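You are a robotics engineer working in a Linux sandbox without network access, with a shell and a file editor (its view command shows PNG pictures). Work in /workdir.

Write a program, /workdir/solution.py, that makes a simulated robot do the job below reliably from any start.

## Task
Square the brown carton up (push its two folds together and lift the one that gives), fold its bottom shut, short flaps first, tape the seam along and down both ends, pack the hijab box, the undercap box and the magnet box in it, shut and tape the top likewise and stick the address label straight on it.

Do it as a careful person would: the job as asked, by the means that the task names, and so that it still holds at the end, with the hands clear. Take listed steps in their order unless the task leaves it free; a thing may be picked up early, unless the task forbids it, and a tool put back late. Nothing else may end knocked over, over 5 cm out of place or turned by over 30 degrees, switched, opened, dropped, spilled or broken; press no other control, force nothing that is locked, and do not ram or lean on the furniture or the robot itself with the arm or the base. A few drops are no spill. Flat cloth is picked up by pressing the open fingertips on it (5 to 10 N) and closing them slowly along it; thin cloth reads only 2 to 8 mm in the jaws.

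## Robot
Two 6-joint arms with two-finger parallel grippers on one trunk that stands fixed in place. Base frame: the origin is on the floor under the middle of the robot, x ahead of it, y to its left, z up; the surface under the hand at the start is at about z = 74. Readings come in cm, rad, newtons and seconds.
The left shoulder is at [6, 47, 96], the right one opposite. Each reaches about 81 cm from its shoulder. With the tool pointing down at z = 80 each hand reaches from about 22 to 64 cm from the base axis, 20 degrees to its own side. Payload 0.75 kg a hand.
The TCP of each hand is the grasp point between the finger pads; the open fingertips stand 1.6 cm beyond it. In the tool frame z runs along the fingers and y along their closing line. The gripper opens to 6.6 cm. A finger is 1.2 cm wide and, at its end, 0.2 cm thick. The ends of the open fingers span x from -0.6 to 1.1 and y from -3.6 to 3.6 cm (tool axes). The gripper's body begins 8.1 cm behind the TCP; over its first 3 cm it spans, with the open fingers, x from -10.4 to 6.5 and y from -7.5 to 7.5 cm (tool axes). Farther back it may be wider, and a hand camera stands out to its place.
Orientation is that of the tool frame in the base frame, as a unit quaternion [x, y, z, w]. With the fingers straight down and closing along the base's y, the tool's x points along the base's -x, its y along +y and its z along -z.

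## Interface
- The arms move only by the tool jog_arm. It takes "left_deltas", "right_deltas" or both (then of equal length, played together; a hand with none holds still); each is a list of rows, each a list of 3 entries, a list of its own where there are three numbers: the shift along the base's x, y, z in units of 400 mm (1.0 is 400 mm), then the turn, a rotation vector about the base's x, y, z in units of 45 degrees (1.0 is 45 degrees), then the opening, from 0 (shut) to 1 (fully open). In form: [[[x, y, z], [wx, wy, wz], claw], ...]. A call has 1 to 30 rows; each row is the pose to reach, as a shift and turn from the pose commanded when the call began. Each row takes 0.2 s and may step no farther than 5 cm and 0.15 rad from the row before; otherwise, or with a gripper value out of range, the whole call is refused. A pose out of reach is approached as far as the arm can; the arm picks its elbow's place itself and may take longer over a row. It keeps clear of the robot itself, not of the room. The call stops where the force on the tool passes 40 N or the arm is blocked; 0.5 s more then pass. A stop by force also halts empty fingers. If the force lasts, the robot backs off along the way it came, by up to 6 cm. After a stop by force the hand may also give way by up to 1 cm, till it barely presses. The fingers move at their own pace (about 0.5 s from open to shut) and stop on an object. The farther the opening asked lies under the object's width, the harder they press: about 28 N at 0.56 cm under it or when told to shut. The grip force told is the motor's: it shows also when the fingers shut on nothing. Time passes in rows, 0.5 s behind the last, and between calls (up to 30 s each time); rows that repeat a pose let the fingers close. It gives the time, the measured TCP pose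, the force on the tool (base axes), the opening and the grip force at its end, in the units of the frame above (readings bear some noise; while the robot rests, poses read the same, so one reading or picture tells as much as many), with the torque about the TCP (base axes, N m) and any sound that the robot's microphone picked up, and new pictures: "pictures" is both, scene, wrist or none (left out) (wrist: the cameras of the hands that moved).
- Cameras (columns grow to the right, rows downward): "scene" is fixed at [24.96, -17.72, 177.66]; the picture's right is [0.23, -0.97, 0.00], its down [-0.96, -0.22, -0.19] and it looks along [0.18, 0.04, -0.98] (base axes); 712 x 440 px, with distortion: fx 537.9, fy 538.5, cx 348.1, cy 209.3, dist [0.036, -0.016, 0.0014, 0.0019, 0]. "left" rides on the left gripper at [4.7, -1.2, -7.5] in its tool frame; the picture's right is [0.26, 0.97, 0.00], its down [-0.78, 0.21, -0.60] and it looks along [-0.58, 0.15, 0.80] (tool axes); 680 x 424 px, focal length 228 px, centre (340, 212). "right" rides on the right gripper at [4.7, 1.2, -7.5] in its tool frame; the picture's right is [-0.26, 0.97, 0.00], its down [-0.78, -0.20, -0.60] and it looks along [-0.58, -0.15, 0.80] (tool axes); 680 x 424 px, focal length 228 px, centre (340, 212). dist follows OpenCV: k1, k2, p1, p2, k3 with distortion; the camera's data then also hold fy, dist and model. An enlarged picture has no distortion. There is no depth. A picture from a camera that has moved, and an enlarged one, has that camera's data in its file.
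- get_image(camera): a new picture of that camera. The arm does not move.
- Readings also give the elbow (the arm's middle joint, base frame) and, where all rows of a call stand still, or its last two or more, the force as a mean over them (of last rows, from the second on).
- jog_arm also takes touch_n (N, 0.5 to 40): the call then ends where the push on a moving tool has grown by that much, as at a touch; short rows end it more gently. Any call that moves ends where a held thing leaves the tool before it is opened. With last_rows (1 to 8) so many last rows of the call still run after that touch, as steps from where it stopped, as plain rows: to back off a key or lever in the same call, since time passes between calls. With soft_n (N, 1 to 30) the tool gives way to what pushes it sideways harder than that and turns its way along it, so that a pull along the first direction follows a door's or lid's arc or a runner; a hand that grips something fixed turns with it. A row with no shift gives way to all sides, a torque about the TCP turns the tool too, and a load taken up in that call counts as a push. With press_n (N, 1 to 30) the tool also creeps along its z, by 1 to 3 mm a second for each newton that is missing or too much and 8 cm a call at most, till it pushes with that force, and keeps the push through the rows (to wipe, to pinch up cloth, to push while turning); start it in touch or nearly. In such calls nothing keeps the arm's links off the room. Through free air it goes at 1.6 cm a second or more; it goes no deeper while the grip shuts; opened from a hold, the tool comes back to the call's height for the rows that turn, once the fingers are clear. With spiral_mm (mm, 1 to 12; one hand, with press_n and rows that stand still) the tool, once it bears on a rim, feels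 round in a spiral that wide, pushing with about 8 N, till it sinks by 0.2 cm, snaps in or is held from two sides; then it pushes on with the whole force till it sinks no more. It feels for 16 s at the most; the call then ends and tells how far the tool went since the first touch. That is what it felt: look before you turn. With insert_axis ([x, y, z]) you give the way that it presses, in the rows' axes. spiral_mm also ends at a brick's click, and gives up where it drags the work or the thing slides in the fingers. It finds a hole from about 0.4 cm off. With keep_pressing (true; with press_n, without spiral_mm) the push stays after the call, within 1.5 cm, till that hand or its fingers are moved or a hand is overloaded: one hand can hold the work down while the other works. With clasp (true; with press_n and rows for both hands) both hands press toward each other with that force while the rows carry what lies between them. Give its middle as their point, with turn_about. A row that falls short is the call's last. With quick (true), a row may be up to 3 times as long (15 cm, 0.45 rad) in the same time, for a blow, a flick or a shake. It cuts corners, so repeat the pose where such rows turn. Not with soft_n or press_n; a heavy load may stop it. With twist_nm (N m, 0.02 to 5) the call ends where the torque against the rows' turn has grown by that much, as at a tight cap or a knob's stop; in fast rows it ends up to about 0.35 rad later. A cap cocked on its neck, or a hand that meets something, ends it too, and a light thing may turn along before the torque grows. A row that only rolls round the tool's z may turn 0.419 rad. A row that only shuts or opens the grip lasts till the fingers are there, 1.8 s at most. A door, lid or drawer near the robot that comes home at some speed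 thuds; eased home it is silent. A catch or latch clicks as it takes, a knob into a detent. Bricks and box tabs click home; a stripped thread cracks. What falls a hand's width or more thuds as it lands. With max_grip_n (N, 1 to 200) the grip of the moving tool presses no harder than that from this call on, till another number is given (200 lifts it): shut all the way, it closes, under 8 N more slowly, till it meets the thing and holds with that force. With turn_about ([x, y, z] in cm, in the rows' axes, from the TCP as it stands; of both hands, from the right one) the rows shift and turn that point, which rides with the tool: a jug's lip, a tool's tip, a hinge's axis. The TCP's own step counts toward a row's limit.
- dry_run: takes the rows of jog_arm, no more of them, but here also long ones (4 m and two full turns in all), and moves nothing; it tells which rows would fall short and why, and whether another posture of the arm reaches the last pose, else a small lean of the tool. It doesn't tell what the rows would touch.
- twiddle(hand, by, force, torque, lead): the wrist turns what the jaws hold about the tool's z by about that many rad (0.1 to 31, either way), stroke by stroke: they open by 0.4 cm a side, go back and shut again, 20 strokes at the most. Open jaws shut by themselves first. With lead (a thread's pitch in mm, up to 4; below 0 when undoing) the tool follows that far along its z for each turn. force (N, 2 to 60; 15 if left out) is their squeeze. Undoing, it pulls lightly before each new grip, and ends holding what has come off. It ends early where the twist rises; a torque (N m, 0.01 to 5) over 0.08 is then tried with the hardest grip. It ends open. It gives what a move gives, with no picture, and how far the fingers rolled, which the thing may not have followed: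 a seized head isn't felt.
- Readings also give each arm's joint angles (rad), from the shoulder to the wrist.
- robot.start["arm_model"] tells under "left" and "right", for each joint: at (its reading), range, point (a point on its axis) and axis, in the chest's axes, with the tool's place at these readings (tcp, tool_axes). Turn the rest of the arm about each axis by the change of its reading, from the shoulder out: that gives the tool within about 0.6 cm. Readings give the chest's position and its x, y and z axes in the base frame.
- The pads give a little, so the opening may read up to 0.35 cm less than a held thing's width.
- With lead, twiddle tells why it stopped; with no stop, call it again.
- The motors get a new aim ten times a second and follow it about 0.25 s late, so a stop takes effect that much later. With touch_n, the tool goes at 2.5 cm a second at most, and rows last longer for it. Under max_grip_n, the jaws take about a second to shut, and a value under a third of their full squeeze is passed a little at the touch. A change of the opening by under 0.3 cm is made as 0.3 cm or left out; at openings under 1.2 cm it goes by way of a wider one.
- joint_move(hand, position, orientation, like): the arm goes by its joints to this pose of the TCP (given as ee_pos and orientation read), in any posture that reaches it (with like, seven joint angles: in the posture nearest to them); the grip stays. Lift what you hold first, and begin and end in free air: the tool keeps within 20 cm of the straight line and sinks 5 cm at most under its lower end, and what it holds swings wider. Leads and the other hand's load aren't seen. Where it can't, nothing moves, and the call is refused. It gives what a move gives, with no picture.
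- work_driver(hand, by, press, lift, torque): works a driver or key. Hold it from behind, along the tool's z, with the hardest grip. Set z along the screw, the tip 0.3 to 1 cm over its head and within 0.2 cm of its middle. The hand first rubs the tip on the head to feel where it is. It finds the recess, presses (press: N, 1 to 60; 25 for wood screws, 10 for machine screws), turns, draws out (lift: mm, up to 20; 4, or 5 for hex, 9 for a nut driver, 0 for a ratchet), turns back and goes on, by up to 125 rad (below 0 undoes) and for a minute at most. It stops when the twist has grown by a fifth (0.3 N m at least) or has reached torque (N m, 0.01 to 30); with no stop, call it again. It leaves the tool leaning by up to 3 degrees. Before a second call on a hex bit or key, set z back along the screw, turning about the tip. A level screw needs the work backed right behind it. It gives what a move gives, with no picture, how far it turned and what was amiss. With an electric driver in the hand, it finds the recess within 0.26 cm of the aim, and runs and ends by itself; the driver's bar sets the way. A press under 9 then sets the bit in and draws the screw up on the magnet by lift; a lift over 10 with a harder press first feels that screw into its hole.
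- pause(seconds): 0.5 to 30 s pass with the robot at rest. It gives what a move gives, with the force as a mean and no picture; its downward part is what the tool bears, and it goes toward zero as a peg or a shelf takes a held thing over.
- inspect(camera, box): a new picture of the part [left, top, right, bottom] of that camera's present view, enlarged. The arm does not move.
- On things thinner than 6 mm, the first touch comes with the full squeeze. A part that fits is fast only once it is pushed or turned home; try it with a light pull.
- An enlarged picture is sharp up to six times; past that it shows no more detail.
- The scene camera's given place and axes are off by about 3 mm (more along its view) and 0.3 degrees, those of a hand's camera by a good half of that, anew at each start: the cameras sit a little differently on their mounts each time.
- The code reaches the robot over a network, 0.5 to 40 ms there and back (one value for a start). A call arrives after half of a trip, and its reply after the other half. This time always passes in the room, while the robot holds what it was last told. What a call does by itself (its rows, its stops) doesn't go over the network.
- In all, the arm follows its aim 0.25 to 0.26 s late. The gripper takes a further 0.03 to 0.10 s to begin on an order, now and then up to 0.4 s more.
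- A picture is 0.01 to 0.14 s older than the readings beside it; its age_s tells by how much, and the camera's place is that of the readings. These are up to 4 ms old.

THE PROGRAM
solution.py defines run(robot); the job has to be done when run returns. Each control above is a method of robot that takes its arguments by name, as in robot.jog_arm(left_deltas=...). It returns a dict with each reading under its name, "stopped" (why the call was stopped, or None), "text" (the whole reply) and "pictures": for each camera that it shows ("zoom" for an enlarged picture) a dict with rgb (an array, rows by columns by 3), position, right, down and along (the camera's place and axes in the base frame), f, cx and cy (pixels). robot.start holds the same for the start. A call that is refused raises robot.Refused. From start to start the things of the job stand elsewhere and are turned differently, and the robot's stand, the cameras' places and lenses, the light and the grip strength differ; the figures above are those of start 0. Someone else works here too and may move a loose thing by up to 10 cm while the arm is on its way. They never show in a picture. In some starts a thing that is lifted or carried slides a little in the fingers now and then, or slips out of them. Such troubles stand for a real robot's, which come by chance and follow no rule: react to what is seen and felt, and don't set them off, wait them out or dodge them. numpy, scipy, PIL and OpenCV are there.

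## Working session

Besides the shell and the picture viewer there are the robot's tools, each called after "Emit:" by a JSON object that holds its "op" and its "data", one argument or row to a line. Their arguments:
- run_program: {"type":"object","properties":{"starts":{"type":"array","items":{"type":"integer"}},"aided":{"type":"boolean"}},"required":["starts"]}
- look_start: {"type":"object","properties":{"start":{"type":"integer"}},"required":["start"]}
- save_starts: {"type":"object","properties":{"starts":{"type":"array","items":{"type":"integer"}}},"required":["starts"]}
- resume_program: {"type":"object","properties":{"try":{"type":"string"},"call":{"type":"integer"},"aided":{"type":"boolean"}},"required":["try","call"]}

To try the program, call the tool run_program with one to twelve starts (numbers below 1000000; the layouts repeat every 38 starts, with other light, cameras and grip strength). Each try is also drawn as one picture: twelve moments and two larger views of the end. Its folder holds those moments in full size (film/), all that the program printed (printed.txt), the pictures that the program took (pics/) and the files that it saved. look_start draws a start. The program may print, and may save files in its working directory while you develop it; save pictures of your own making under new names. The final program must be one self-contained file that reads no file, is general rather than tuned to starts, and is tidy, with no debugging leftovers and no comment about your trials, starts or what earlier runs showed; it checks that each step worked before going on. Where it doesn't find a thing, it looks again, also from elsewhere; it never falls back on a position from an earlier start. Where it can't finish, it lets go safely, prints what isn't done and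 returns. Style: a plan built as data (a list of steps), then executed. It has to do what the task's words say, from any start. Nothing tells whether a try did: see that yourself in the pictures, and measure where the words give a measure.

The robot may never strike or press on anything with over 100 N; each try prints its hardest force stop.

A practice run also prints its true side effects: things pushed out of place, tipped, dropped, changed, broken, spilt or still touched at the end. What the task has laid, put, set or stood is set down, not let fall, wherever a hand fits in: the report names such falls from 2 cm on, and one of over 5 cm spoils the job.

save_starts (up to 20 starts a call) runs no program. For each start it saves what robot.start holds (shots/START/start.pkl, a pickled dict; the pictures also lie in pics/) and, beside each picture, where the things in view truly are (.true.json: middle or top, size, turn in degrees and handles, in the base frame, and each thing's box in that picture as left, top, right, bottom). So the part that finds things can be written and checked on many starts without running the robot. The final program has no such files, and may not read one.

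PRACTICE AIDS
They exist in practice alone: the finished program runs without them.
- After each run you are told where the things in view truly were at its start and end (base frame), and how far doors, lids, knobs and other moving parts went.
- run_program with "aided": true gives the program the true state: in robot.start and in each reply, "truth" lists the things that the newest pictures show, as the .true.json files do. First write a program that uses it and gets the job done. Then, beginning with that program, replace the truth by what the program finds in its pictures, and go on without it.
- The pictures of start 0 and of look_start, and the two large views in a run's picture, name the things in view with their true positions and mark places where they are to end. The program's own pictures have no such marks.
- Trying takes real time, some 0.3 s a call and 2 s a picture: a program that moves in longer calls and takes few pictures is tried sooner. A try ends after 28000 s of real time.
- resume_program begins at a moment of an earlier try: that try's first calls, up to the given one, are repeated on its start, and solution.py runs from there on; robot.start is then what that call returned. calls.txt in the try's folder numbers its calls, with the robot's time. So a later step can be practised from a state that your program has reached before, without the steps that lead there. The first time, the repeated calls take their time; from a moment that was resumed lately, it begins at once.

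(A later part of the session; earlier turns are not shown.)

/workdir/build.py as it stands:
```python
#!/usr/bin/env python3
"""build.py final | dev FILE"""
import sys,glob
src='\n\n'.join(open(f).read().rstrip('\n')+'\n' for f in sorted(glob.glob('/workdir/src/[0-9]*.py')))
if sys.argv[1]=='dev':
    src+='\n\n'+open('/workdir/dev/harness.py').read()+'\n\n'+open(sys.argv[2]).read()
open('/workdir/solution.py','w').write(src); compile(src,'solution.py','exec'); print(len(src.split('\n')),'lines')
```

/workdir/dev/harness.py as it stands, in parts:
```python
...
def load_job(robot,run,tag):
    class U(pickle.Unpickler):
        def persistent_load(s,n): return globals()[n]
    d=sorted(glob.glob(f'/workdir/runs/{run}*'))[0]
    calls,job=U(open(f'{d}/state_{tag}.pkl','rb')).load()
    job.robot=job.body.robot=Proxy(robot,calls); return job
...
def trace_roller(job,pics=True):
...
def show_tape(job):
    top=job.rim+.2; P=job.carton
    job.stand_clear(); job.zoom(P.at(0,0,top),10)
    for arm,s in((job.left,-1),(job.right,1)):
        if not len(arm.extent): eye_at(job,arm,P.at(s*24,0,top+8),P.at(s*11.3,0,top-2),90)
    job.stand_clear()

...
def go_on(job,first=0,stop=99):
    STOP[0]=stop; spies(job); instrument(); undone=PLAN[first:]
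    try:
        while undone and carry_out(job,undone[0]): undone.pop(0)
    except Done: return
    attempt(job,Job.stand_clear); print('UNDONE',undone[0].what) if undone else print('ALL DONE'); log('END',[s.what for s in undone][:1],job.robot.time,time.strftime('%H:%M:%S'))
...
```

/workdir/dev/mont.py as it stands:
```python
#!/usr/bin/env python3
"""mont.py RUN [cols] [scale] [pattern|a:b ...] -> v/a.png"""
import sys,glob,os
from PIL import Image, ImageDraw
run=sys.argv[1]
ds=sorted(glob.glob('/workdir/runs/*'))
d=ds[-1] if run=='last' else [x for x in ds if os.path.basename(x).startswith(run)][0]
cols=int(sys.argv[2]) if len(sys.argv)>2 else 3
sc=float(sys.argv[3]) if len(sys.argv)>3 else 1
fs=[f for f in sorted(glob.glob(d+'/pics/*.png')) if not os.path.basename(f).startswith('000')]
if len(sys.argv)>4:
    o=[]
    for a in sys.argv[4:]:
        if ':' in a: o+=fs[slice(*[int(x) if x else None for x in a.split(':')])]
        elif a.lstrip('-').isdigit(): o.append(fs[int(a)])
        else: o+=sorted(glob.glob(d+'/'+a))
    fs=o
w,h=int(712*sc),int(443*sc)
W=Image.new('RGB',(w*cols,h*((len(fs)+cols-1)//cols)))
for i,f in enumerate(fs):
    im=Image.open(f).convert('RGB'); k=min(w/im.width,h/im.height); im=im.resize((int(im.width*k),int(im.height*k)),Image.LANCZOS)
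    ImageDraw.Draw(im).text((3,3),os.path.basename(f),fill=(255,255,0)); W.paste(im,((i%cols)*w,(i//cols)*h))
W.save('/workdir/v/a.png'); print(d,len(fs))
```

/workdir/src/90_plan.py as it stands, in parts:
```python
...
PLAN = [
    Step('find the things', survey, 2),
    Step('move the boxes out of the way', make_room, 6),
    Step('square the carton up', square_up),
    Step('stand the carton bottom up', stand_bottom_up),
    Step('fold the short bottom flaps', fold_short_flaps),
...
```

```bash
cd /workdir; cat src/70_parking.py src/75_boxes.py src/80_label.py
```

```text
# --------------------------------------------------------------------------------------------
# Making room: the boxes wait where they are out of the way and can be taken to be packed
# --------------------------------------------------------------------------------------------

# How far the fingers are tilted along the box, and how far along it they hold it.
Grasp = namedtuple('Grasp', 'tilt along')
SPREAD = 34


def on_box(box, grasp, place=Place(0, 0, 0)):
    return Pose(place.at(grasp.along, 0, box.size[2] - 0.6), lean(place.u, grasp.tilt), 1)


def packing_grasp(box):
    """The grasp that keeps the hand's camera inside the wall when the box lies across the carton."""
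    return Grasp(22, min(3.0, box.size[0] / 2 - 3.2))


def descent_points(pose):
    return np.vstack([outer_points(moved(pose, up * Z)) for up in (0, 5)])


def can_reach(job, pose, without, spare=0.4):
    """Whether the left hand can come down to a pose."""
    if slack('left', pose) < 3.5:
        return False
    points = descent_points(pose)
    return (job.room.clearance(points, without) > spare and points[:, 2].min() > TABLE + 0.2
            and best_posture('left', [moved(pose, 6 * Z), pose])[1] > -0.03)


def possible_grasps(job, box, place, without):
    """The grasps that take a box from a place, each with the way round that it goes with."""
    far = box.size[0] / 2 - 2.2
    for spare, tilt, along, way in itertools.product((1.0, 0.4), (0, 15, -15, 28, -28, 40), (0, -far, far),
                                                     place.both_ways()):
        if can_reach(job, on_box(box, Grasp(tilt, along), way), without, spare):
            yield Grasp(tilt, along), way


def footprint(box):
    length, width, _ = box.size
    return grid((-length / 2, length / 2), (-width / 2, width / 2), 1, 1.4).reshape(-1, 3)


def drag_plan(job, box):
    """The shut fingers' pose on a box and a shift that brings it to where it can be grasped, or None."""
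    start = job.boxes[box]
    home = bearing(SHOULDER['left'] - start.at())
    for length, turned in itertools.product((4, 7, 10, 13), (0, 30, -30, 60, -60, 90, -90, 130, -130)):
        shift = length * heading(home + turned)
        end = Place(*(start.at() + shift)[:2], start.yaw)
        swept = np.vstack([start.toward(end, share).world(footprint(box)) for share in (0.3, 0.6, 1)])
        if (job.room.clearance(swept, [box.name]) < 0.6 or job.room.elbow_room(swept).min() < 0.5
                or not any(possible_grasps(job, box, end, [box.name]))):
            continue
        for tilt, roll, swing in itertools.product((20, 35, 48), (0, 90, -90), (0, 20, -20)):
            pose = tip_at(start.at(up=box.size[2]), lean(-heading(home + swing), tilt, roll), 0)
            if all(can_reach(job, moved(pose, share * shift), [box.name]) for share in (0, 0.5, 1)):
                return pose, shift
    return None


def open_carton(place):
    return Block(place, 2 * END, 2 * (SIDE + FLAP * sin_cos(SPREAD)[0]), UPRIGHT + FLAP)


def needed_points(job):
    """The low points that the carton and the hands take up until the boxes are packed."""
    points = [standing_points(job, job.standing)]
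    if job.rim != UPRIGHT:
        points.append(flipping_points(job, job.flipping))
    if job.rim is None:
        slide = [job.carton.toward(job.squaring, share) for share in np.linspace(0, 1, 6)]
        points += [squaring_points(job, job.squaring)] + [flat_points(place) for place in slide]
    points = np.vstack(points)
    return points[points[:, 2] < TABLE + 4.8]


class Spots:
    """The places where a box could wait if it were the only one: its own first, then the roomiest."""

    def __init__(self, job, box):
        room, needed = job.room, spatial.cKDTree(needed_points(job)[:, :2])
        hold = on_box(box, packing_grasp(box))
        self.body, self.hand = Place(0, 0, 0).world(footprint(box)), descent_points(hold)
        self.places = np.array(job.boxes[box].both_ways() + list(itertools.product(
            np.arange(26.5, 58), np.arange(6, 42), range(0, 360, 15))))
        self.spare = np.full(len(self.places), 1.0)
        self._need(4.0, [hold.p - WRIST_TO_TCP * hold.R[:, 2]],
                   lambda wrists: ARM_LENGTH - np.linalg.norm(wrists - SHOULDER['left'], axis=-1))
        self._need(0.5, self.body, room.elbow_room)
        self._need(0.7, self.body, partial(room.distances, without=MOVABLE))
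        self._need(1.0, self.body, lambda points: needed.query(points[..., :2])[0])
        self._need(1.0, self.hand, partial(block_distance, open_carton(job.standing)))
        self._need(0.5, self.hand, partial(room.distances, without=MOVABLE))
        own = (self.places[:, :2] == job.boxes[box][:2]).all(axis=1)
        away = np.linalg.norm(self.places[:, :2] - job.standing[:2], axis=1)
        self.places = self.places[np.argsort(-(9 * own + self.spare + away / 100))]

    def _world(self, points):
        (x, y, z), (middle_x, middle_y, yaw) = np.transpose(points), self.places.T[..., None]
        sin, cos = np.sin(np.radians(yaw)), np.cos(np.radians(yaw))
        return np.stack(np.broadcast_arrays(middle_x + x * cos - y * sin, middle_y + x * sin + y * cos, z),
                        axis=-1)

    def _need(self, least, points, distance):
        spare = np.minimum(self.spare, distance(self._world(points)).min(axis=1) - least)
        self.places, self.spare = self.places[spare > 0], spare[spare > 0]

    def clear_of(self, beside, under_hand):
        """Those that keep the box clear of some blocks, and the hand that takes it of others."""
        good = np.ones(len(self.places), bool)
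        for blocks, points, least in ((beside, self.body, 1.2), (under_hand, self.hand, 0.7)):
            for block in blocks:
                good &= block_distance(block, self._world(points)).min(axis=1) > least
        return [Place(*place) for place in self.places[good]]


def parking_plan(job, spots, settled):
    """Moves that bring all boxes to spots where none blocks the hand's way to another, or None.

    settled holds the pose from which each box that already has its spot will be taken.
    """
    for box in [box for box in spots if box not in settled]:
        start, tried, order = job.boxes[box], [], BOXES.index(box)
        grasps = list(itertools.islice(possible_grasps(job, box, start, [box.name]), 6))
        hands = np.vstack([descent_points(settled[other]) for other in BOXES[:order] if other in settled]
                          + [ZERO])
        for goal in spots[box].clear_of(
                [job.room.blocks[other.name] for other in job.boxes if other != box],
                [job.room.blocks[other.name] for other in BOXES[order:] if other in settled]):
            stays, hold = goal.near(start, 0.01, 0.01), on_box(box, packing_grasp(box), goal)
            if len(tried) == 16 or not (stays or grasps):
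                break
            if (any(goal.near(place, 2.5, 25) for place in tried)
                    or block_distance(Block(goal, *box.size), hands).min() < 0.7
                    or best_posture('left', [moved(hold, 6 * Z), hold])[1] < 0.05):
                continue
            moves = ((box, grasp, way, end) for grasp, way in grasps for end in goal.both_ways()
                     if can_reach(job, on_box(box, grasp, end), [box.name]))
            moves = [] if stays else list(itertools.islice(moves, 1))
            if stays or moves:
                tried.append(goal)
                note_box(job, box, goal)
                rest = parking_plan(job, spots, {**settled, box: hold})
                note_box(job, box, start)
                if rest is not None:
                    return moves + rest
    return [] if len(settled) == len(spots) else None
# --------------------------------------------------------------------------------------------
# Moving and packing the boxes
# --------------------------------------------------------------------------------------------

BOX_WEIGHT, BOX_GRIP = 1.0, 20
FLOOR = 0.35


def holds_box(job, box):
    return abs(job.left.opening - box.size[1] + 0.1) < 0.45


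def look_closely(job, box, place):
    """The box's place as the left hand's camera sees it, if it is still about there."""
    seen = fit_box(job.wrist_view(job.left), box, place, 2, 18)
    return seen[0] if seen and seen[0].near(place, 1.6, 15) else None


def take_box(job, box, grasp, place):
    """Picks a box up. Gives the TCP's pose in the box's axes."""
    body, arm, pose = job.body, job.left, on_box(box, grasp, place)
    body.reach(arm, moved(pose, 7 * Z), pose)
    body.shift(arm, -2.5 * Z)
    body.settle(arm)
    place = look_closely(job, box, place)
    if not place:
        body.shift(arm, 5 * Z)
        raise Trouble(f'the {box.name} is no longer where it was')
    pose = on_box(box, grasp, place)
    body.go(arm, moved(pose, 3 * Z), speed=1)
    body.settle(arm)
    body.go(arm, pose, speed=1)
    if arm.lag()[2] < -0.9:
        body.shift(arm, 7 * Z)
        raise Trouble(f'the fingers do not get round the {box.name}')
    body.go(arm, Pose(grip=0), hold=7, max_grip_n=BOX_GRIP)
    hold = Pose(place.local(arm.pose.p) * (1, 0, 1), on_box(box, grasp).R)
    corners = np.vstack(cuboid(box.size)[1:])
    arm.carry(-hold.p @ hold.R, BOX_WEIGHT, (box.size[2] / 2 * Z - hold.p) @ hold.R, (corners - hold.p) @ hold.R)
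    del job.room.blocks[box.name]
    job.held = box, hold, place
    body.shift(arm, 7 * Z, speed=1.2, may_stop=True)
    if not holds_box(job, box):
        raise Trouble(f'the {box.name} does not come up')
    return hold


def hold_now(job, box, hold):
    """The TCP's pose in the axes of the held box, which may have slid between the fingers."""
    if not holds_box(job, box):
        raise Trouble(f'the {box.name} has slipped out of the fingers')
    return job.seen_hold(job.left, hold, cuboid(box.size), box.colour, 1.5, 20) or hold


def holding_at(hold, base, axes):
    """The pose that gives the held box these axes, with the middle of its base at a point."""
    return Pose(base + axes @ hold.p, axes @ hold.R)


def let_go(job):
    job.left.empty()
    job.held = None
    job.body.go(job.left, job.left.pose, Pose(grip=1), hold=4)


def set_box_down(job, box, hold, goal):
    body, arm = job.body, job.left
    pose = holding_at(hold, goal.at(), goal.axes)
    body.reach(arm, moved(pose, 7 * Z), pose)
    pose = holding_at(hold_now(job, box, hold), goal.at(), goal.axes)
    body.go(arm, moved(pose, 5 * Z))
    body.settle(arm)
    body.go(arm, moved(pose, -0.5 * Z), speed=1)
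    let_go(job)
    note_box(job, box, goal)
    body.shift(arm, 8 * Z, speed=2)


def drag_box(job, box, pose, shift):
    body, arm = job.body, job.left
    body.reach(arm, moved(pose, 6 * Z), pose, moved(pose, shift))
    body.go(arm, moved(pose, 3 * Z))
    body.settle(arm)
    if look_closely(job, box, job.boxes[box]):
        body.go(arm, pose, pose._replace(push=-5 * Z), speed=1)
        body.go(arm, moved(pose, shift)._replace(push=-5 * Z + 2 * unit(shift)), speed=0.8)
    body.go(arm, Pose(push=ZERO), Pose(arm.goal.p + 7 * Z), speed=2)


def choose_parking(job, boxes):
    """Chooses the places for the work on the carton. Gives the moves of boxes that they call for."""
    standing = [job.standing] if job.rim else standing_places(job)
    flipping = [job.flipping] if job.rim == UPRIGHT else flipping_places(job)
    for job.flipping, job.standing in itertools.product(flipping, standing):
        moves = parking_plan(job, {box: Spots(job, box) for box in boxes}, {})
        if moves is not None:
            return moves
    raise Trouble('there is no room for the boxes beside the carton')


def boxes_stayed(job):
    """Looks for the boxes, and tells whether they are where they were left."""
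    noted = dict(job.boxes)
    find_boxes(job)
    return all(job.boxes[box].near(place, 2, 20) for box, place in noted.items())


def make_room(job):
    """Brings the boxes out of the way of the work on the carton, and within reach to be packed."""
    find_boxes(job)
    for _ in range(7):
        stuck = [box for box, place in job.boxes.items()
                 if not any(possible_grasps(job, box, place, MOVABLE[1:]))]
        drags = [(box, *drag) for box in stuck for drag in [drag_plan(job, box)] if drag]
        moves = [] if drags else choose_parking(job, [box for box in job.boxes if box not in stuck])
        if drags:
            drag_box(job, *drags[0])
        for box, grasp, start, goal in moves:
            set_box_down(job, box, take_box(job, box, grasp, start), goal)
        if (not (moves or drags) or boxes_stayed(job)) and not stuck:
            return
    raise Trouble('a box is out of reach')


def keep_room(job):
    if not boxes_stayed(job):
        make_room(job)


def packing_path(job, box, hold, level):
    """The held box's way down into the middle of the carton, where it lies across it.

    The hand leans as far as it must to reach, so that the box lands on its near lower edge.
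    """
    place, half = job.carton, box.size[1] / 2

    def pose(way, up):
        for angle in range(0, 41):
            axes = turn(-place.n, angle) @ way.axes
            edge = place.at(-half + 0.22 * min(max(angle - 17, 0), up * 3), 0, level + up)
            leaning = holding_at(hold, edge + half * turn(-place.n, angle) @ place.u, axes)
            if slack('left', leaning) > 3.6:
                break
        return leaning

    paths = [[pose(way, up) for up in np.linspace(20 - level, 0, 9)]
             for way in place._replace(yaw=place.yaw - 90).both_ways()]
    paths.sort(key=lambda path: abs(path[-1].R[:, 2] @ place.u))
    return max(paths, key=lambda path: min(-0.02, best_posture('left', path)[1]))


def pack(job, box):
    """Lays a box across the middle of the carton, on the boxes that are in it."""
    body, arm, grasp = job.body, job.left, packing_grasp(box)
    level = FLOOR + sum(other.size[2] for other in BOXES if other not in job.boxes)
    shift_carton(job, job.standing, 2.5, 5)
    for _ in range(2):
        find_box(job, box)
        ways = [way for way in job.boxes[box].both_ways()
                if can_reach(job, on_box(box, grasp, way), [box.name], 0.1)]
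        if ways:
            break
        make_room(job)
    else:
        raise Trouble(f'the hand cannot take the {box.name} to pack it')
    hold = take_box(job, box, grasp, ways[0])
    body.reach(arm, *packing_path(job, box, hold, level))
    confirm_carton(job)
    path = packing_path(job, box, hold_now(job, box, hold), level)
    body.go(arm, *path[:3], speed=1.5)
    body.settle(arm, times=2)
    body.go(arm, *path[3:], moved(path[-1], -0.4 * Z), speed=0.8)
    let_go(job)
    body.go(arm, *path[-2::-1], speed=1.5)
    across = job.carton._replace(yaw=job.carton.yaw + 90)
    seen, _ = job.find(f'{box.name} in the carton', lambda view: fit_box(view, box, across, 3, 15, level),
                       across.at(up=level), 12)
    log('   packed', rnd(job.carton.local(seen.at())), round(seen.yaw - across.yaw))
    del job.boxes[box]
# --------------------------------------------------------------------------------------------
# The label
# --------------------------------------------------------------------------------------------

LABEL_HOLD = 1.6
LABEL_SPOT = (-0.5, 2.7)
RUBBING_FORCE = 8

# Where the label's far end hangs, from the fingertips that hold it.
LABEL_DROOP = vec(6.6, 0, -6.0)


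def fit_label(view, guess, up, reach):
    place, score = Edges(view, WHITE).fit(label_face(up), guess, reach, 4 * reach)
    return place if score > 0.35 else None


def take_label(job):
    """Pinches the label's free end and peels it off its feeder."""
    body, arm = job.body, job.left
    find_label(job)
    label = job.label

    def path(tilt, roll):
        return [tip_at(label.at(along + LABEL_HOLD - LABEL_SIZE[0] / 2, 0, FEEDER_HEIGHT + up),
                       lean(label.u, tilt, roll), 0.5) for along, up in ((-5.5, 7), (-4, 0), (0, 0))]

    paths = [path(tilt, roll) for tilt in (68, 60, 52) for roll in (-90, 90)]
    roomy = [poses for poses in paths if min(
        job.room.clearance(outer_points(pose), ['label', 'feeder']) for pose in poses) > 0.8]
    above, before, pinch = easiest('left', roomy or paths[-2:])
    body.reach(arm, above, before, pinch)
    body.go(arm, before)
    body.settle(arm)
    seen = fit_label(job.look(), label, FEEDER_HEIGHT, 2)
    if not seen or not seen.near(label, 1.2, 5):
        body.go(arm, above)
        raise Trouble('the label is no longer where it was')
    body.go(arm, pinch, speed=1)
    body.settle(arm)
    body.go(arm, Pose(grip=0), hold=5, max_grip_n=200)
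    arm.carry(TIP * Z, 0.0, ZERO, (label.axes @ LABEL_DROOP @ pinch.R)[None])
    job.held = 'label'
    body.go(arm, *(Pose(pinch.p + along * label.u + up * Z) for along, up in ((0, 1.5), (-2.6, 5), (-9.6, 12))),
            speed=1)


def hanging_label(view, tip, yaw):
    """The place of the far end of the label that hangs from the fingertips, or None."""
    end, back = vec(0, LABEL_SIZE[1] / 2, tip[2] - TABLE + LABEL_DROOP[2]), vec(-1, 0, 1)
    corners = [end * (1, side, 1) for side in (1, -1)]
    edges = [np.array(corners)] + [np.array([corner, corner + back]) for corner in corners]
    place, score = Edges(view, WHITE).fit(edges, Place(*tip[:2], yaw).shifted(LABEL_DROOP[0]), 3.5, 20)
    return place if score > 0.5 else None


def dab(job, arm, pose):
    """Lifts the fingertips and presses them down on a spot."""
    job.body.go(arm, Pose(arm.goal.p * (1, 1, 0) + (pose.p[2] + 1.5) * Z, push=ZERO),
                moved(pose, 1.5 * Z), speed=2)
    for _ in range(3):
        job.body.go(arm, pose._replace(push=-RUBBING_FORCE * Z), speed=1)
        deep = arm.lag()[2]
        pose = moved(pose, -deep * Z)
        if abs(deep) < 0.25:
            break


def stick_label(job):
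    """Lays the label on the carton, pins its far end, lets go and presses it down all over."""
    body, left, right, top = job.body, job.left, job.right, job.rim + 0.2
    spot = job.carton.shifted(*LABEL_SPOT)

    def holding(place, along, up, grip=0):
        return tip_at(place.at(along, 0, top + up), lean(place.u, 68, -90), grip)

    def pressing(along, grip, up=0.0):
        return tip_at(spot.at(along, 0, top + up), lean(-spot.u, 25), grip)

    hand = spot
    body.reach(left, holding(hand, -1, 12), holding(hand, -3, 1.6))
    confirm_carton(job)
    for _ in range(3):
        body.go(left, holding(hand, -1, 8.5), speed=2)
        body.settle(left)
        end = hanging_label(job.zoom(spot.at(up=top), 13), left.place(), hand.yaw)
        if not end:
            raise Trouble('the label does not hang from the fingers')
        log('   hanging', rnd(spot.local(end.at())), round(end.yaw - spot.yaw, 1))
        askew, aside = wrap(end.yaw - spot.yaw), spot.local(end.at())[1]
        if abs(askew) < 1.2 and abs(aside) < 0.4:
            break
        hand = hand.shifted(0, (LABEL_DROOP[0] - 1) * sin_cos(askew)[0] - aside)._replace(yaw=hand.yaw - askew)
    body.go(left, *(holding(hand, along, up) for along, up in ((-1, 6.5), (-2, 4.5), (-2.7, 2.8), (-3, 1.6))),
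            speed=1)
    body.reach(right, pressing(4.6, 0.5, 8), pressing(-4.8, 0.5))
    body.go(right, pressing(4.6, 0.5, 3))
    body.settle(right)
    dab(job, right, pressing(4.6, 0.5))
    left.empty()
    job.held = None
    body.go(left, Pose(grip=0.15), hold=2)
    body.go(left, holding(hand, -7, 1.6, 0.15), holding(hand, -13, 4, 0.15), holding(hand, -15, 12, 0.15), speed=1)
    for grip, sense in ((0.3, -1), (0.9, 1)):
        for along in sense * np.linspace(-4.8, 4.8, 5):
            dab(job, right, pressing(along, grip))
    body.go(right, Pose(push=ZERO), pressing(4.8, 0.9, 10))


def label_carton(job):
    if job.held:
        find_carton(job)
    else:
        shift_carton(job, job.standing, 4, 8)
        take_label(job)
    stick_label(job)


def check_label(job):
    find_carton(job)
    spot = job.carton.shifted(*LABEL_SPOT)
    label = job.find('label', lambda view: fit_label(view, spot, job.rim + 0.2, 4), spot.at(up=job.rim), 13)
    log('   label', rnd(job.carton.local(label.at())), round(label.yaw - spot.yaw, 1))
    if not label.near(spot, 3, 5):
        raise Trouble('the label is not straight')
```

```bash
cd /workdir; cat dev/harness.py dev/full.py dev/r5.py; cat lg gl
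```

```text
import pickle,time,json,sys,traceback,os,glob
np.set_printoptions(precision=2, suppress=True, linewidth=160)
LOGF=None
def log(*a):
    global LOGF
    LOGF=LOGF or open('log.txt','w'); print(*a,file=LOGF,flush=True)
class Proxy:
    def __init__(s,robot,calls=0): s._r=robot; s.start=robot.start; s.Refused=robot.Refused; s.calls=calls; s.truth={}; s.time=robot.start.get('time',0); s._note(robot.start)
    def _note(s,r):
        if r.get('truth'):
            s.newest=r['truth']
            for t in r['truth']: s.truth[t['name']]=dict(t,call=s.calls)
        s.time=r.get('time',s.time)
    def __getattr__(s,name):
        f=getattr(s._r,name)
        def call(**k):
            s.calls+=1; r=f(**k); s._note(r)
            x=' | '.join(l for l in r['text'].split('\n') if l and not l.startswith(('time','left_','right_','chest','left joints allow','right joints allow','stop')))
            if name in('jog_arm','joint_move','pause') and (r.get('stopped') or x): log(f'   !! call {s.calls}',r.get('stopped') or '',x[:200])
            return r
        return call
def pack_state(o):
    return o
def save_job(job,tag):
    r=job.robot; job.robot=job.body.robot=None; wm=job.body.__dict__.pop('move',None)
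    mod=sys.modules.get(Job.__module__)
    try:
        import io
        class P(pickle.Pickler):
            def persistent_id(s,o):
                if isinstance(o,type) and globals().get(o.__name__) is o and o.__module__==Job.__module__: return o.__name__
                if callable(o) and getattr(o,'__name__',None) and globals().get(o.__name__) is o and getattr(o,'__module__',None)==Job.__module__: return o.__name__
        with open(f'state_{tag}.pkl','wb') as f: P(f).dump((r.calls,job))
    finally:
        job.robot=job.body.robot=r
        if wm: job.body.move=wm
    log(f'== saved {tag} call {r.calls} t={r.time:.0f}')
def load_job(robot,run,tag):
    class U(pickle.Unpickler):
        def persistent_load(s,n): return globals()[n]
    d=sorted(glob.glob(f'/workdir/runs/{run}*'))[0]
    calls,job=U(open(f'{d}/state_{tag}.pkl','rb')).load()
    job.robot=job.body.robot=Proxy(robot,calls); return job
def tr(job,name):
    return job.robot.truth.get(name)

def truth_carton(job):
    o={t['name'][13:] or 'front wall':t for t in job.robot.newest if t['name'].startswith('brown') and 'centre' in t}
    ang={''.join(w[0] for w in k.split()):round(t['now']) for k,t in o.items() if 'now' in t}
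    P=None; f=o.get('front wall')
    if f and f['centre'][2]<75: P=Place(*f['centre'][:2],f['yaw'])
    elif f and job.carton:
        yaw=job.carton.yaw+wrap(f['yaw']-job.carton.yaw,180); c=vec(*f['centre']); n=heading(yaw+90)
        P=Place(*(c+n*7.55*np.sign((job.carton.at()-c)@n))[:2],yaw)
    return P,ang,f and (f['centre'][2],f['tilt'])
def spy(name,show):
    f=globals()[name]
    def g(*a,**k):
        t=time.time(); r=f(*a,**k); log('  ',name,show(r,*a),f'{time.time()-t:.1f}s'); return r
    g.__name__=name; globals()[name]=g
JOB=[None]
def rnd(x): return None if x is None else np.round(np.array(x,float),1).tolist()
def keep(kind,view,**k):
    job=JOB[0]; os.makedirs('views',exist_ok=True)
    pickle.dump(dict(kind=kind,rgb=view.rgb,eye=view.eye,axes=view.axes,focal=view.focal,centre=view.centre,lens=view.lens,balance=view.balance,truth=job.robot.newest,**k),open(f'views/{job.robot.calls:04d}_{kind}.pkl','wb'))
def spies(job):
    JOB[0]=job
    def tc(): P,a,z=truth_carton(job); return f'TRUE {rnd(P)} {a} {z}'
    def flat(r,view,*a): return f'{rnd(r)} TRUE {rnd(truth_carton(job)[0])}'
    def lying(r,view,guess,reach,angles): keep('lying',view,guess=tuple(guess),reach=reach,angles=list(angles),true=rnd(truth_carton(job)[0])); return f'{r and (rnd(r[0]),r[1])} {tc()}'
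    def standing(r,view,rim,guess,flaps,reach): keep('standing',view,rim=rim,guess=tuple(guess),flaps=tuple(flaps),reach=reach,true=rnd(truth_carton(job)[0])); return f'{r and (rnd(r[0]),tuple(r[1]))} {tc()}'
    spy('fit_flat_carton',flat); spy('fit_lying_carton',lying); spy('fit_standing_carton',standing)
def steps(job,*fs):
    for f in fs:
        name=getattr(f,'__name__',None) or f.func.__name__
        log('>>',name,f'call {job.robot.calls} t={job.robot.time:.0f}')
        try: f(job)
        except Exception as e:
            log(traceback.format_exc()[-700:]); print('FAILED',name,repr(e)); save_job(job,'fail'); return False
        save_job(job,f'{job.robot.calls}')
    return True
def watch(job,fn):
    m=job.body.move
    def move(*a,**k):
        r=m(*a,**k); fn(); return r
    job.body.move=move
def wrist_zoom(job,arm,point,px=60):
    v=job.wrist_view(arm); c=v.project(point); b=np.r_[c-(px*1.6,px),c+(px*1.6,px)]; b=np.clip(b,0,np.r_[v.size,v.size])
    job.robot.inspect(camera=arm.hand,box=b.round().astype(int).tolist())
class Done(Exception): pass

def walls(job):
    return {''.join(w[0] for w in (t['name'][13:] or 'f w').split()):(rnd(t['centre']),round(t.get('yaw',0)),round(t.get('tilt',0)),round(t.get('now',0))) for t in job.robot.newest if t['name'].startswith('brown') and 'centre' in t and ('wall' in t['name'] or t['name']=='brown carton')}
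def chop(job,fn,n=3):
    m=job.body.move
    def move(w,**k):
        r=True
        for i in range(0,len(w),n):
            r=m(w[i:i+n],**k); fn()
            if not r: break
        return r
    job.body.move=move
def nosweep(job):
    s=job.body._sweep
    def sweep_(*a):
        m=job.body.__dict__.pop('move',None); s(*a)
        if m: job.body.move=m
    job.body._sweep=sweep_
def roller_true(job,place,top):
    t=next((t for t in job.robot.newest if t['name']=='red tape gun'),None)
    if not t or not t.get('handles'): return None
    c=vec(*t['centre']); d=unit(c-vec(*t['handles'][0])); n=place.n; w=unit(-n+d*(d@n)); a=turn(w,-10.9)@d; l=np.cross(w,a)
    return rnd(place.local(c+14.2*a-5*l)-top*Z),round(math.degrees(math.asin(a@place.u))),round(math.degrees(math.asin(a@n)))
def trace_roller(job,pics=True):
    g=Roller.go
    def go(s,tilt,point,push=ZERO):
        r=g(s,tilt,point,push); t=''
        if pics:
            job.robot.get_image(camera='scene'); P,ang,_=truth_carton(job); P=P or s.place
            t=f"TRUE {roller_true(job,P,s.top)}"
        log('   go',job.robot.calls,rnd(point),tilt,round(norm(push),1),'at',rnd(s.at()),'lead',rnd(s.lead),'pt',rnd(s.arm.point-(GUN_ROLLER-GUN_HOLD.p)@GUN_HOLD.R),'F',rnd(s.force()),'pry',round(s.pried()),t,job.body.heard)
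        return r
    Roller.go=go
    si=Roller.sight
    def sight(s): p=s.arm.point; si(s); log("   sight",rnd(s.arm.point-p))
    Roller.sight=sight
def eye_at(job,arm,eye,target,px=None):
    best=max((best_posture(arm.hand,[p])[1],i,p) for i,top in enumerate((Z,X,-X,Y,-Y,-Z+0.01*X)) for p in [camera_pose(arm.hand,eye,target,top)._replace(grip=1)] if job.room.clearance(outer_points(p))>1.5 and outer_points(p)[:,2].min()>TABLE+1.5)
    log('eye',best[:2]); job.body.reach(arm,best[2]); job.body.go(arm,Pose())
    if px: wrist_zoom(job,arm,target,px)
    else: job.wrist_view(arm)
def show_tape(job):
    top=job.rim+.2; P=job.carton
    job.stand_clear(); job.zoom(P.at(0,0,top),10)
    for arm,s in((job.left,-1),(job.right,1)):
        if not len(arm.extent): eye_at(job,arm,P.at(s*24,0,top+8),P.at(s*11.3,0,top-2),90)
    job.stand_clear()

def truth_box(job,box):
    t=next((t for t in job.robot.newest if t['name']==box.name),None)
    return t and (rnd(t['centre']),t['yaw'],t.get('tilt'))
def instrument():
    global attempt, carry_out
    att,co=attempt,carry_out
    def attempt(job,action):
        def logged(job):
            try: action(job)
            except Exception as e:
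                log(f'XX call {job.robot.calls}',repr(e),' < '.join(f'{f.name}:{f.lineno}' for f in traceback.extract_tb(e.__traceback__)[:0:-1][:5])); raise
        return att(job,logged)
    def carry_out(job,step):
        i=PLAN.index(step); save_job(job,f's{i}'); log('>>',i,step.what,f'call {job.robot.calls} t={job.robot.time:.0f}',time.strftime('%H:%M:%S'))
        if i>=STOP[0]: raise Done
        return co(job,step)
    spy('look_closely',lambda r,job,box,place:f'{box.name} {rnd(r)} exp {rnd(place)} TRUE {truth_box(job,box)}')
    spy('hold_now',lambda r,job,box,hold:f'slid {rnd(r.p-hold.p)} {rnd(np.degrees(rotvec(r.R@hold.R.T)))} open {job.left.opening}')
STOP=[99]
def go_on(job,first=0,stop=99):
    STOP[0]=stop; spies(job); instrument(); undone=PLAN[first:]
    try:
        while undone and carry_out(job,undone[0]): undone.pop(0)
    except Done: return
    attempt(job,Job.stand_clear); print('UNDONE',undone[0].what) if undone else print('ALL DONE'); log('END',[s.what for s in undone][:1],job.robot.time,time.strftime('%H:%M:%S'))
def gun_in_hand(job,pic=False):
    job.robot.get_image(camera='scene'); t=next((t for t in job.robot.newest if t['name']=='red tape gun'),None)
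    if pic or not t: job.robot.get_image(camera='right'); t=t or next((t for t in job.robot.newest if t['name']=='red tape gun'),None)
    p=job.right.pose
    if not t or not t.get('handles'): log('   gun not seen',job.right.opening); return
    c=(vec(*t['centre'])-p.p)@p.R; h=(vec(*t['handles'][0])-p.p)@p.R; d=c-h
    log('   gun',job.robot.calls,'centre',rnd(c),'handle',rnd(h),'droop',round(math.degrees(math.atan2(d[2],abs(d[0])))),'open',job.right.opening,'tilt',t['tilt'])
def run(robot):
    job=Job(Proxy(robot)); trace_roller(job,False); go_on(job)
def run(robot):
    job=load_job(robot,'116_start3','s6'); job.body._take(robot.start); a=job.right
    a.restart(0); job.left.restart(1); note_gun_hold(job,GUN_HOLD)
    for i in range(3):
        r=job.robot.pause(seconds=1.3); log(r['right_joint angles'],r['right_gripper_force'],r['right_opening'],r['time'])
    gun_in_hand(job,True)
    for i in range(4):
        try: job.body.flip_wrist(a)
        except Trouble as e: log(e)
        r=job.robot.pause(seconds=0.5); log(r['right_joint angles'],r['right_gripper_force'],r['right_opening'],r['time'])
        gun_in_hand(job,True)
        if not holds_gun(job): break
#!/bin/bash
# lg [run-prefix] [width] : log of the newest (or named) run
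d=$(ls -d /workdir/runs/${1:-}* | tail -1); echo $d; cat $d/log.txt | grep -v "^== saved" | grep -Ev '^ +!! call [0-9]+ +heard: (rip)$' | sed -E "s/; the commanded pose is now the measured one//g; s/ \(the readings are from after the stop\)//g; s/the force on the tool passed its limit at 40 N/F40/g; s/'//g; s/\.0\b//g; s/, / /g; s/fit_standing_carton/stand/; s/fit_lying_carton/lying/; s/fit_flat_carton/flat/; s/ \w+: 0\b//g; s/ [0-9.]+s$//; s/ 0?[0-9]+:[0-9]+:[0-9]+$//" | cut -c1-${2:-170}
#!/bin/bash
# gl run from to : compact roller trace
./lg $1 200 | grep "^   go" | awk -v a=$2 -v b=$3 '$2>=a && $2<=b' | cut -c7-170 | sed 's/ pt \[[^]]*\]//; s/ lead \[[^]]*\]//; s/heard: //; s/pry 0//; s/-0\b\([] ]\)/0\1/g'
```

```bash
cd /workdir; cat > dev/r5.py <<E
def run(robot):
    job=load_job(robot,'116_start4','s15'); trace_roller(job,False)
    PLAN[15]=PLAN[15]._replace(tries=1)
    go_on(job,15,16); show_tape(job)
E
python build.py dev dev/r5.py
```

```text
2755 lines
```

Emit:
{"op": "resume_program", "data": {
  "try": "116_start4",
  "call": 438,
  "aided": true
}}

```text
start 4: the program ran to its end; ended at 1019 s after 97 calls; force stops 0; side effects: none; picture: runs/120_start4/film.png
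truly, at the start (base frame, cm): brown carton middle [46.0, -6.6, 74.2], turned -78.0 degrees; hijab box middle [39.3, 20.2, 75.9], turned -77.0 degrees; brown carton inside top [41.6, -7.6, 81.8], turned -78.0 degrees; undercap box middle [55.9, 15.4, 75.7], turned -165.0 degrees; magnet box middle [43.9, 33.8, 75.3], turned 28.0 degrees; address label middle [54.8, 30.6, 81.5], turned -94.0 degrees; brown carton left bottom flap middle [36.9, -5.0, 74.8], turned to 0.0 degrees (shut 90.0, open 0.0); brown carton front bottom flap middle [37.3, -8.5, 74.2], turned to 0.0 degrees (shut 90.0, open 0.0); brown carton left wall middle [45.2, -3.2, 74.8], turned to 2.0 degrees (shut 90.0, open 0.0); brown carton back bottom flap middle [40.4, -23.2, 75.1], turned to 0.0 degrees (shut 90.0, open 0.0); brown carton back wall middle [49.1, -21.3, 75.1], turned to 178.0 degrees (shut 90.0, open 0.0); brown carton left top flap middle [53.5, -1.4, 74.8], turned to 0.0 degrees (shut 90.0, open 0.0); brown carton front top flap middle [54.7, -4.8, 74.2], turned to 0.0 degrees (shut 90.0, open 0.0); rung bracket middle [32.5, 40.5, 76.1], turned -94.0 degrees; rung bracket middle [38.3, 40.5, 76.1], turned -90.0 degrees; brown carton back top flap middle [57.8, -19.4, 75.1], turned to 0.0 degrees (shut 90.0, open 0.0)
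truly, at the end (base frame, cm): brown carton middle [41.9, 0.4, 79.2], turned -47.0 degrees; address label middle [54.8, 30.6, 81.5], turned -94.0 degrees; rung bracket middle [32.5, 40.5, 76.1], turned -94.0 degrees; rung bracket middle [38.3, 40.5, 76.1], turned -90.0 degrees; rung bracket middle [44.1, 40.5, 76.1], turned -86.0 degrees; rung middle [46.5, 45.7, 75.9], turned 0.0 degrees; rung bracket middle [49.9, 40.5, 76.1], turned -94.0 degrees; rung middle [46.5, 50.5, 75.9], turned 0.0 degrees; red tape gun middle [52.2, -42.8, 76.9], turned 20.0 degrees; rung rest middle [46.5, 50.5, 75.0], turned -90.0 degrees; rung middle [46.5, 55.3, 75.9], turned 0.0 degrees; rung bracket middle [55.7, 40.5, 76.1], turned -90.0 degrees; label feeder middle [57.4, 30.5, 77.7], turned -94.0 degrees; brown carton left top flap middle [31.6, 0.4, 83.9], turned to 89.9 degrees (shut 90.0, open 0.0); brown carton left wall middle [28.9, 3.1, 79.2], turned to 87.5 degrees (shut 90.0, open 0.0)
truly, parts that move: brown carton left bottom flap turns from 90 (shut) to 0 (open) degrees: 0 at the start, 0 to 150.4 on the way, 89.7 at the end; brown carton front bottom flap turns from 90 (shut) to 0 (open) degrees: 0 at the start, 0 to 90.4 on the way, 90 at the end; brown carton left wall turns from 90 (shut) to 0 (open) degrees: 2 at the start, 2 to 135 on the way, 87.5 at the end; brown carton back bottom flap turns from 90 (shut) to 0 (open) degrees: 0 at the start, 0 to 90.5 on the way, 90 at the end; brown carton back wall turns from 90 (shut) to 0 (open) degrees: 178 at the start, 45 to 178 on the way, 92.5 at the end; brown carton left top flap turns from 90 (shut) to 0 (open) degrees: 0 at the start, 0 to 146.6 on the way, 89.9 at the end; brown carton front top flap turns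 from 90 (shut) to 0 (open) degrees: 0 at the start, -78.4 to 90.3 on the way, 90.2 at the end; brown carton back top flap turns from 90 (shut) to 0 (open) degrees: 0 at the start, -76.4 to 90.3 on the way, 90.1 at the end
Trying to tape the top: the tape did not run in one piece from end to end.
UNDONE tape the top
```

```bash
cd /workdir; ./lg 120 150 | grep -v "^   go"; ./gl 120 0 2000; ls runs/120_start4/pics | tail -8
```

```text
/workdir/runs/120_start4
>> 15 tape the top call 438 t=872
   stand ([36.5 -5 -46.9] (50 90 50 85 0)) TRUE [36.4 -4.6 -47] {btf: 53 rtf: 91 bw: 92 rw: 88} (79.2 90)
   gun hold True [0.1 -0 -0.1] -1.5 2.18
   confirm [0.4 0.1 0] 1 0.55 0.56
   gun hold False [0.1 -0 -0.1] -1.5 2.18
   sight score 0.79 [1.4 1.7 0] -4.9
   sight [-1 -1.2 1.6]
   !! call 471  heard: snap rip
   !! call 496  heard: snap
XX call 500 Trouble(the tape did not run in one piece from end to end) run_tape:2017 < tape_seam:2034
   gun hold True [-0.7 -0 -0.3] -10.7 2.18
END [tape the top] 995.2
eye (np.float64(0.32859328870325094) 1)
eye (np.float64(0.6248445332294865) 2)
463 [15.5 0 1] -32 0 at [15.6 -0.1 0.9] F [0.4 1 0.9]   
465 [13.5 0 -5] -32 0 at [14 0 -5.2] F [0.9 0.7 0.9]   
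466 [13.5 0 -5] -32 0 at [14 -0.2 -5.4] F [1.4 0.4 0.6]   
467 [13.5 0 -5] -32 0 at [14 0 -5.2] F [2.1 -0.3 1]   
468 [13.5 0 -5] -32 0 at [14 0 -5] F [2.6 -0.8 1.1]   
469 [12.5 0 -5] -32 3.5 at [13.7 -0.3 -5.2] F [5.1 -0.7 -0.2]   rip
470 [12.5 0 -5] -32 3.7 at [13.3 0 -5.2] F [3.9 1.3 -1.8] pry 1  
471 [12.5 0 -3.2] -32 5.2 at [12.6 0.1 -3.6] F [3.8 2.2 -2.1] pry 2  snap rip
472 [12.5 0 -1.7] -32 5.2 at [12.5 0.1 -1.9] F [3.7 1.7 -1.8] pry 2  
473 [12.8 0 2.4] -25 0 at [12.7 0.4 3.5] F [-0.2 1.3 0.7]   
474 [9.8 0 2.4] 5 0 at [9.9 0.4 3.4] F [-0.1 2 0.9]   
475 [9.8 0 2.4] 5 0 at [9.8 -0.1 2.6] F [-0.2 1 1.2]   
476 [9.8 0 1.2] 8 5.5 at [10.3 0.3 1.9] F [0.2 -0.1 7.5]   rip
477 [6.5 0 1.2] 8 6.5 at [7.2 -0.6 1.2] F [0.9 -0.2 3.2]   rip
478 [6.5 0 1.2] 8 9.7 at [7.1 0 1.1] F [1.3 -0.5 7.7]   
479 [3 0 1.2] 8 8.1 at [3.7 0.2 1.2] F [1.8 0 6.3]   rip
484 [0.5 0 1.2] 19 8.2 at [0.4 -0.3 1.1] F [1.8 -3.9 8.6]   rip
485 [-1.8 0 1.2] 30 5.7 at [-2 0 1.1] F [1.2 -2.5 6.8]   rip
486 [-4 0 1.2] 40 5.1 at [-4.1 0 1.1] F [1.3 -1.8 5.9]   rip
487 [-6.2 0 1.2] 48 5.7 at [-5.8 -0.4 1.3] F [1.1 -2.2 6.2] pry 2  rip
488 [-8.3 0 1.2] 52 6.1 at [-7.9 -0.3 1.2] F [1.3 -2 6] pry 3  rip
489 [-10 0 1.2] 52 6.6 at [-9.3 -0.2 1.2] F [1.4 -1.3 5.8] pry 5  rip
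490 [-13.3 0 1.6] 52 0 at [-15.2 1.4 2.5] F [-0.6 1.1 1.1]   
491 [-13.1 0 -2] 56 0 at [-15.1 1.6 -0.9] F [-0.6 1.3 1.2]   
492 [-13.1 0 -2] 56 0 at [-13.3 0.2 -2.4] F [-0.6 1.5 1.1]   
493 [-12.5 0 -2] 56 2.5 at [-12.2 0 -2.2] F [-3 1 0.8]   rip
494 [-12.5 0 -3.3] 54 2.6 at [-12.4 -0.2 -3.5] F [-3.4 0.7 1]   
495 [-12.5 0 -4.2] 46 2.5 at [-12.4 -0.2 -4.3] F [-3.3 -0.1 1.5]   
496 [-12.5 0 -4.8] 39 2.7 at [-12.5 -0.2 -4.8] F [-3.7 -0.1 2.1]   snap
497 [-15 0 -4.8] 39 0 at [-14.6 -0.1 -4.5] F [-0.9 0.8 1.7]   
576_left.json
576_left.png
577_zoom.json
577_zoom.png
583_right.json
583_right.png
584_zoom.json
584_zoom.png
```

```bash
cd /workdir; ls runs/120_start4/pics | tail -30 | grep png; python dev/mont.py last 3 0.7 'pics/*zoom.png'
```

```text
489_zoom.png
490_zoom.png
492_scene.png
496_right.png
501_right.png
504_scene.png
513_right.png
515_zoom.png
559_right.png
572_zoom.png
576_left.png
577_zoom.png
583_right.png
584_zoom.png
/workdir/runs/120_start4 6
```

View /workdir/v/a.png

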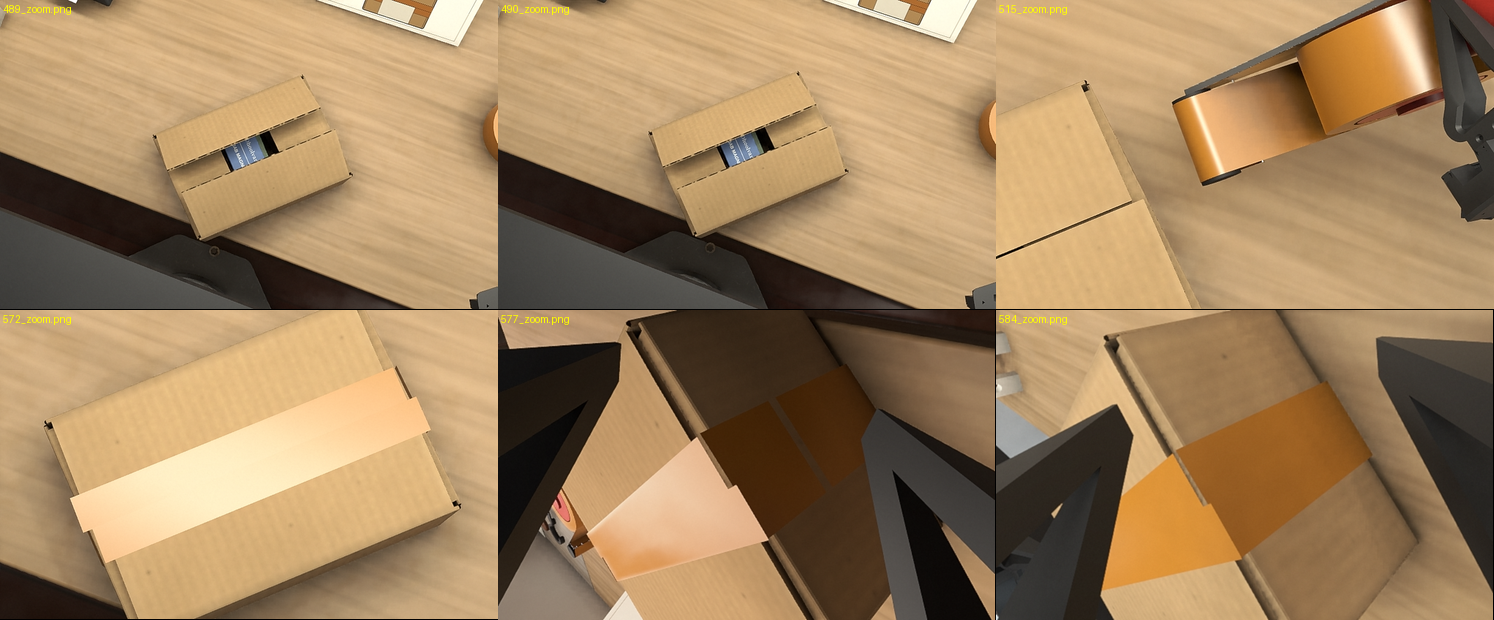

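```bash
cd /workdir; for d in runs/1{0,1,2}*; do [ -f $d/log.txt ] || continue; grep -q "^   go" $d/log.txt || continue; echo "== $d"; ./lg $(basename $d) 220 | grep "^   go" | awk '/\[12.5 0 -[0-9]/' | cut -c7-200 | sed 's/ pt \[[^]]*\]//; s/ lead \[[^]]*\]//; s/heard: //; s/pry 0//; s/TRUE.*)//' | awk '{printf "%s\n",$0}' ; done | cut -c1-100 | tail -90
```

```text
== runs/101_start22
450 [12.5 0 -5] -25 4.5 at [11.9 -0.2 -5.1] F [3.8 -1.5 1.6]  
451 [12.5 0 -3.2] -25 4.4 at [12.5 -0.2 -3.5] F [4.4 -1.3 0.9]  
452 [12.5 0 -1.7] -25 4.5 at [12.4 -0 -2.1] F [3.9 1.5 -1.1]   rip
== runs/103_start1
244 [12.5 0 -5] -25 4.5 at [13.5 0.1 -5.4] F [4.5 1.2 0.4] pry 2  rip
245 [12.5 0 -3.2] -25 5.4 at [13.1 0.1 -3.8] F [3 5.9 -3.4] pry 4  rip
246 [12.5 0 -1.7] -25 6.1 at [12.4 0.2 -1.8] F [2.7 6 -2.8] pry 4  
== runs/103_start3
247 [12.5 0 -5] -25 4.5 at [11.9 -0.4 -5.3] F [2.9 0.5 0.2]   
248 [12.5 0 -5] -25 5 at [12.7 -0 -5.4] F [3.7 -0.1 0.8] pry 2  
249 [12.5 0 -3.2] -25 5.6 at [12.5 0.1 -3.4] F [3 4.3 -2.3] pry 2  
250 [12.5 0 -1.7] -25 6 at [12.3 0.3 -1.6] F [3.3 4.5 -1.9] pry 2  rip
== runs/103_start4
188 [12.5 0 -5] -25 4.5 at [9.9 -0.5 -4.6] F [-0.1 0.3 0.6]   
189 [12.5 0 -5] -25 4.5 at [9.9 -0.1 -4.7] F [-0.3 1 0.2]   
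== runs/116_start1
222 [12.5 0 -5] -25 4.5 at [12.7 -0.1 -5.6] F [3.9 -0.1 0.9] pry 2  rip
223 [12.5 0 -3.2] -25 5.4 at [12.4 0.1 -3.4] F [3.6 2.4 -1.1] pry 2  
224 [12.5 0 -1.7] -25 5.8 at [12.3 0.2 -1.6] F [4 3.6 -1.1] pry 2  rip
293 [12.5 0 -5] -25 4.5 at [12.9 -0.1 -5.5] F [3.9 0.5 0.6] pry 2  rip
294 [12.5 0 -3.2] -25 5.6 at [12.2 -0.1 -3.5] F [3.6 1.9 -1.1] pry 2  rip
295 [12.5 0 -1.7] -25 5.8 at [12.8 0.2 -2.2] F [4.3 1.3 -0.2] pry 4  
374 [12.5 0 -5] -25 4.5 at [12.9 -0.1 -5.5] F [4.1 -0.2 1] pry 2  rip
375 [12.5 0 -3.2] -25 5.5 at [12.3 -0.1 -3.4] F [3.3 2.2 -1.3] pry 2  
376 [12.5 0 -1.7] -25 5.8 at [12.3 0.2 -1.7] F [3.9 2.4 -1] pry 2  rip
629 [12.5 0 -5] -25 4.5 at [12.7 -0.2 -5.6] F [4 -1 0.8] pry 2  rip
630 [12.5 0 -3.2] -25 5.2 at [12.2 -0.2 -3.9] F [3.8 -0 -0.6] pry 2  
631 [12.5 0 -1.7] -25 5.5 at [12.9 -0 -2.3] F [4.3 0.2 -0.7] pry 4  rip
== runs/116_start2
302 [12.5 0 -5] -25 4.5 at [12 -0.2 -4.9] F [3.2 -0.2 0.7]   
303 [12.5 0 -5] -25 5.1 at [12.3 0 -4.9] F [4.2 0.4 0.5]   rip
304 [12.5 0 -3.2] -25 5.2 at [12.7 0.1 -3.5] F [3.8 2 -1.2] pry 1  rip
305 [12.5 0 -1.7] -25 6.3 at [12.6 0.2 -2] F [3.9 3.5 -1.4] pry 3  
== runs/116_start3
273 [12.5 0 -5] -25 4.5 at [12.1 -0.2 -4.9] F [3.5 0.3 0.8]   
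274 [12.5 0 -3.2] -25 5 at [12.5 0.1 -3.4] F [3.7 3.3 -1.4] pry 1  rip
275 [12.5 0 -1.7] -25 5.9 at [12.5 -0 -2] F [4.2 0.5 0.4] pry 3  
== runs/116_start4
218 [12.5 0 -5] -25 4.5 at [12.4 0.1 -5.1] F [4.2 -1.2 2.1]   
219 [12.5 0 -3.2] -25 4.6 at [12.5 0.2 -3.3] F [3.9 2.7 -0.6]   
220 [12.5 0 -1.7] -25 5.1 at [12.4 0.2 -1.7] F [4.6 3.5 -0.5]   rip
465 [12.5 0 -5] -25 4.5 at [13.8 -0.2 -5.7] F [5.1 -0.8 0.6] pry 2  rip
466 [12.5 0 -5] -25 4.7 at [12.9 -0.1 -5.5] F [3.4 3 -3] pry 2  
467 [12.5 0 -3.2] -25 5.6 at [12.4 0.1 -3.4] F [3.7 4.3 -3.2] pry 2  snap rip
468 [12.5 0 -1.7] -25 5.6 at [12.6 0 -1.8] F [3.8 2.7 -1.8] pry 3  
538 [12.5 0 -5] -25 4.5 at [13.8 -0.1 -5.6] F [5.2 -1.5 1.3] pry 2  rip
539 [12.5 0 -5] -25 4.6 at [13.1 -0.1 -5.5] F [3.5 2 -2.6] pry 2  
540 [12.5 0 -3.2] -25 5.9 at [12.4 0.2 -3.4] F [3.7 3.6 -2.9] pry 2  snap rip
541 [12.5 0 -1.7] -25 5.9 at [12.3 0.1 -1.6] F [3.9 3 -1.8] pry 2  
611 [12.5 0 -5] -25 4.5 at [13.9 -0 -5.8] F [4.7 1.2 -0.5] pry 3  rip
612 [12.5 0 -5] -25 5.1 at [13.1 -0.1 -5.6] F [4 1 -1.3] pry 3  
613 [12.5 0 -3.2] -25 6 at [12.4 0.2 -3.3] F [3.5 3.2 -2.4] pry 3  snap rip
614 [12.5 0 -1.7] -25 6 at [12.4 0.1 -1.7] F [3.5 2.1 -1.6] pry 3  
== runs/120_start4
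469 [12.5 0 -5] -32 3.5 at [13.7 -0.3 -5.2] F [5.1 -0.7 -0.2]   rip
470 [12.5 0 -5] -32 3.7 at [13.3 -0 -5.2] F [3.9 1.3 -1.8] pry 1  
471 [12.5 0 -3.2] -32 5.2 at [12.6 0.1 -3.6] F [3.8 2.2 -2.1] pry 2  snap rip
472 [12.5 0 -1.7] -32 5.2 at [12.5 0.1 -1.9] F [3.7 1.7 -1.8] pry 2  
```

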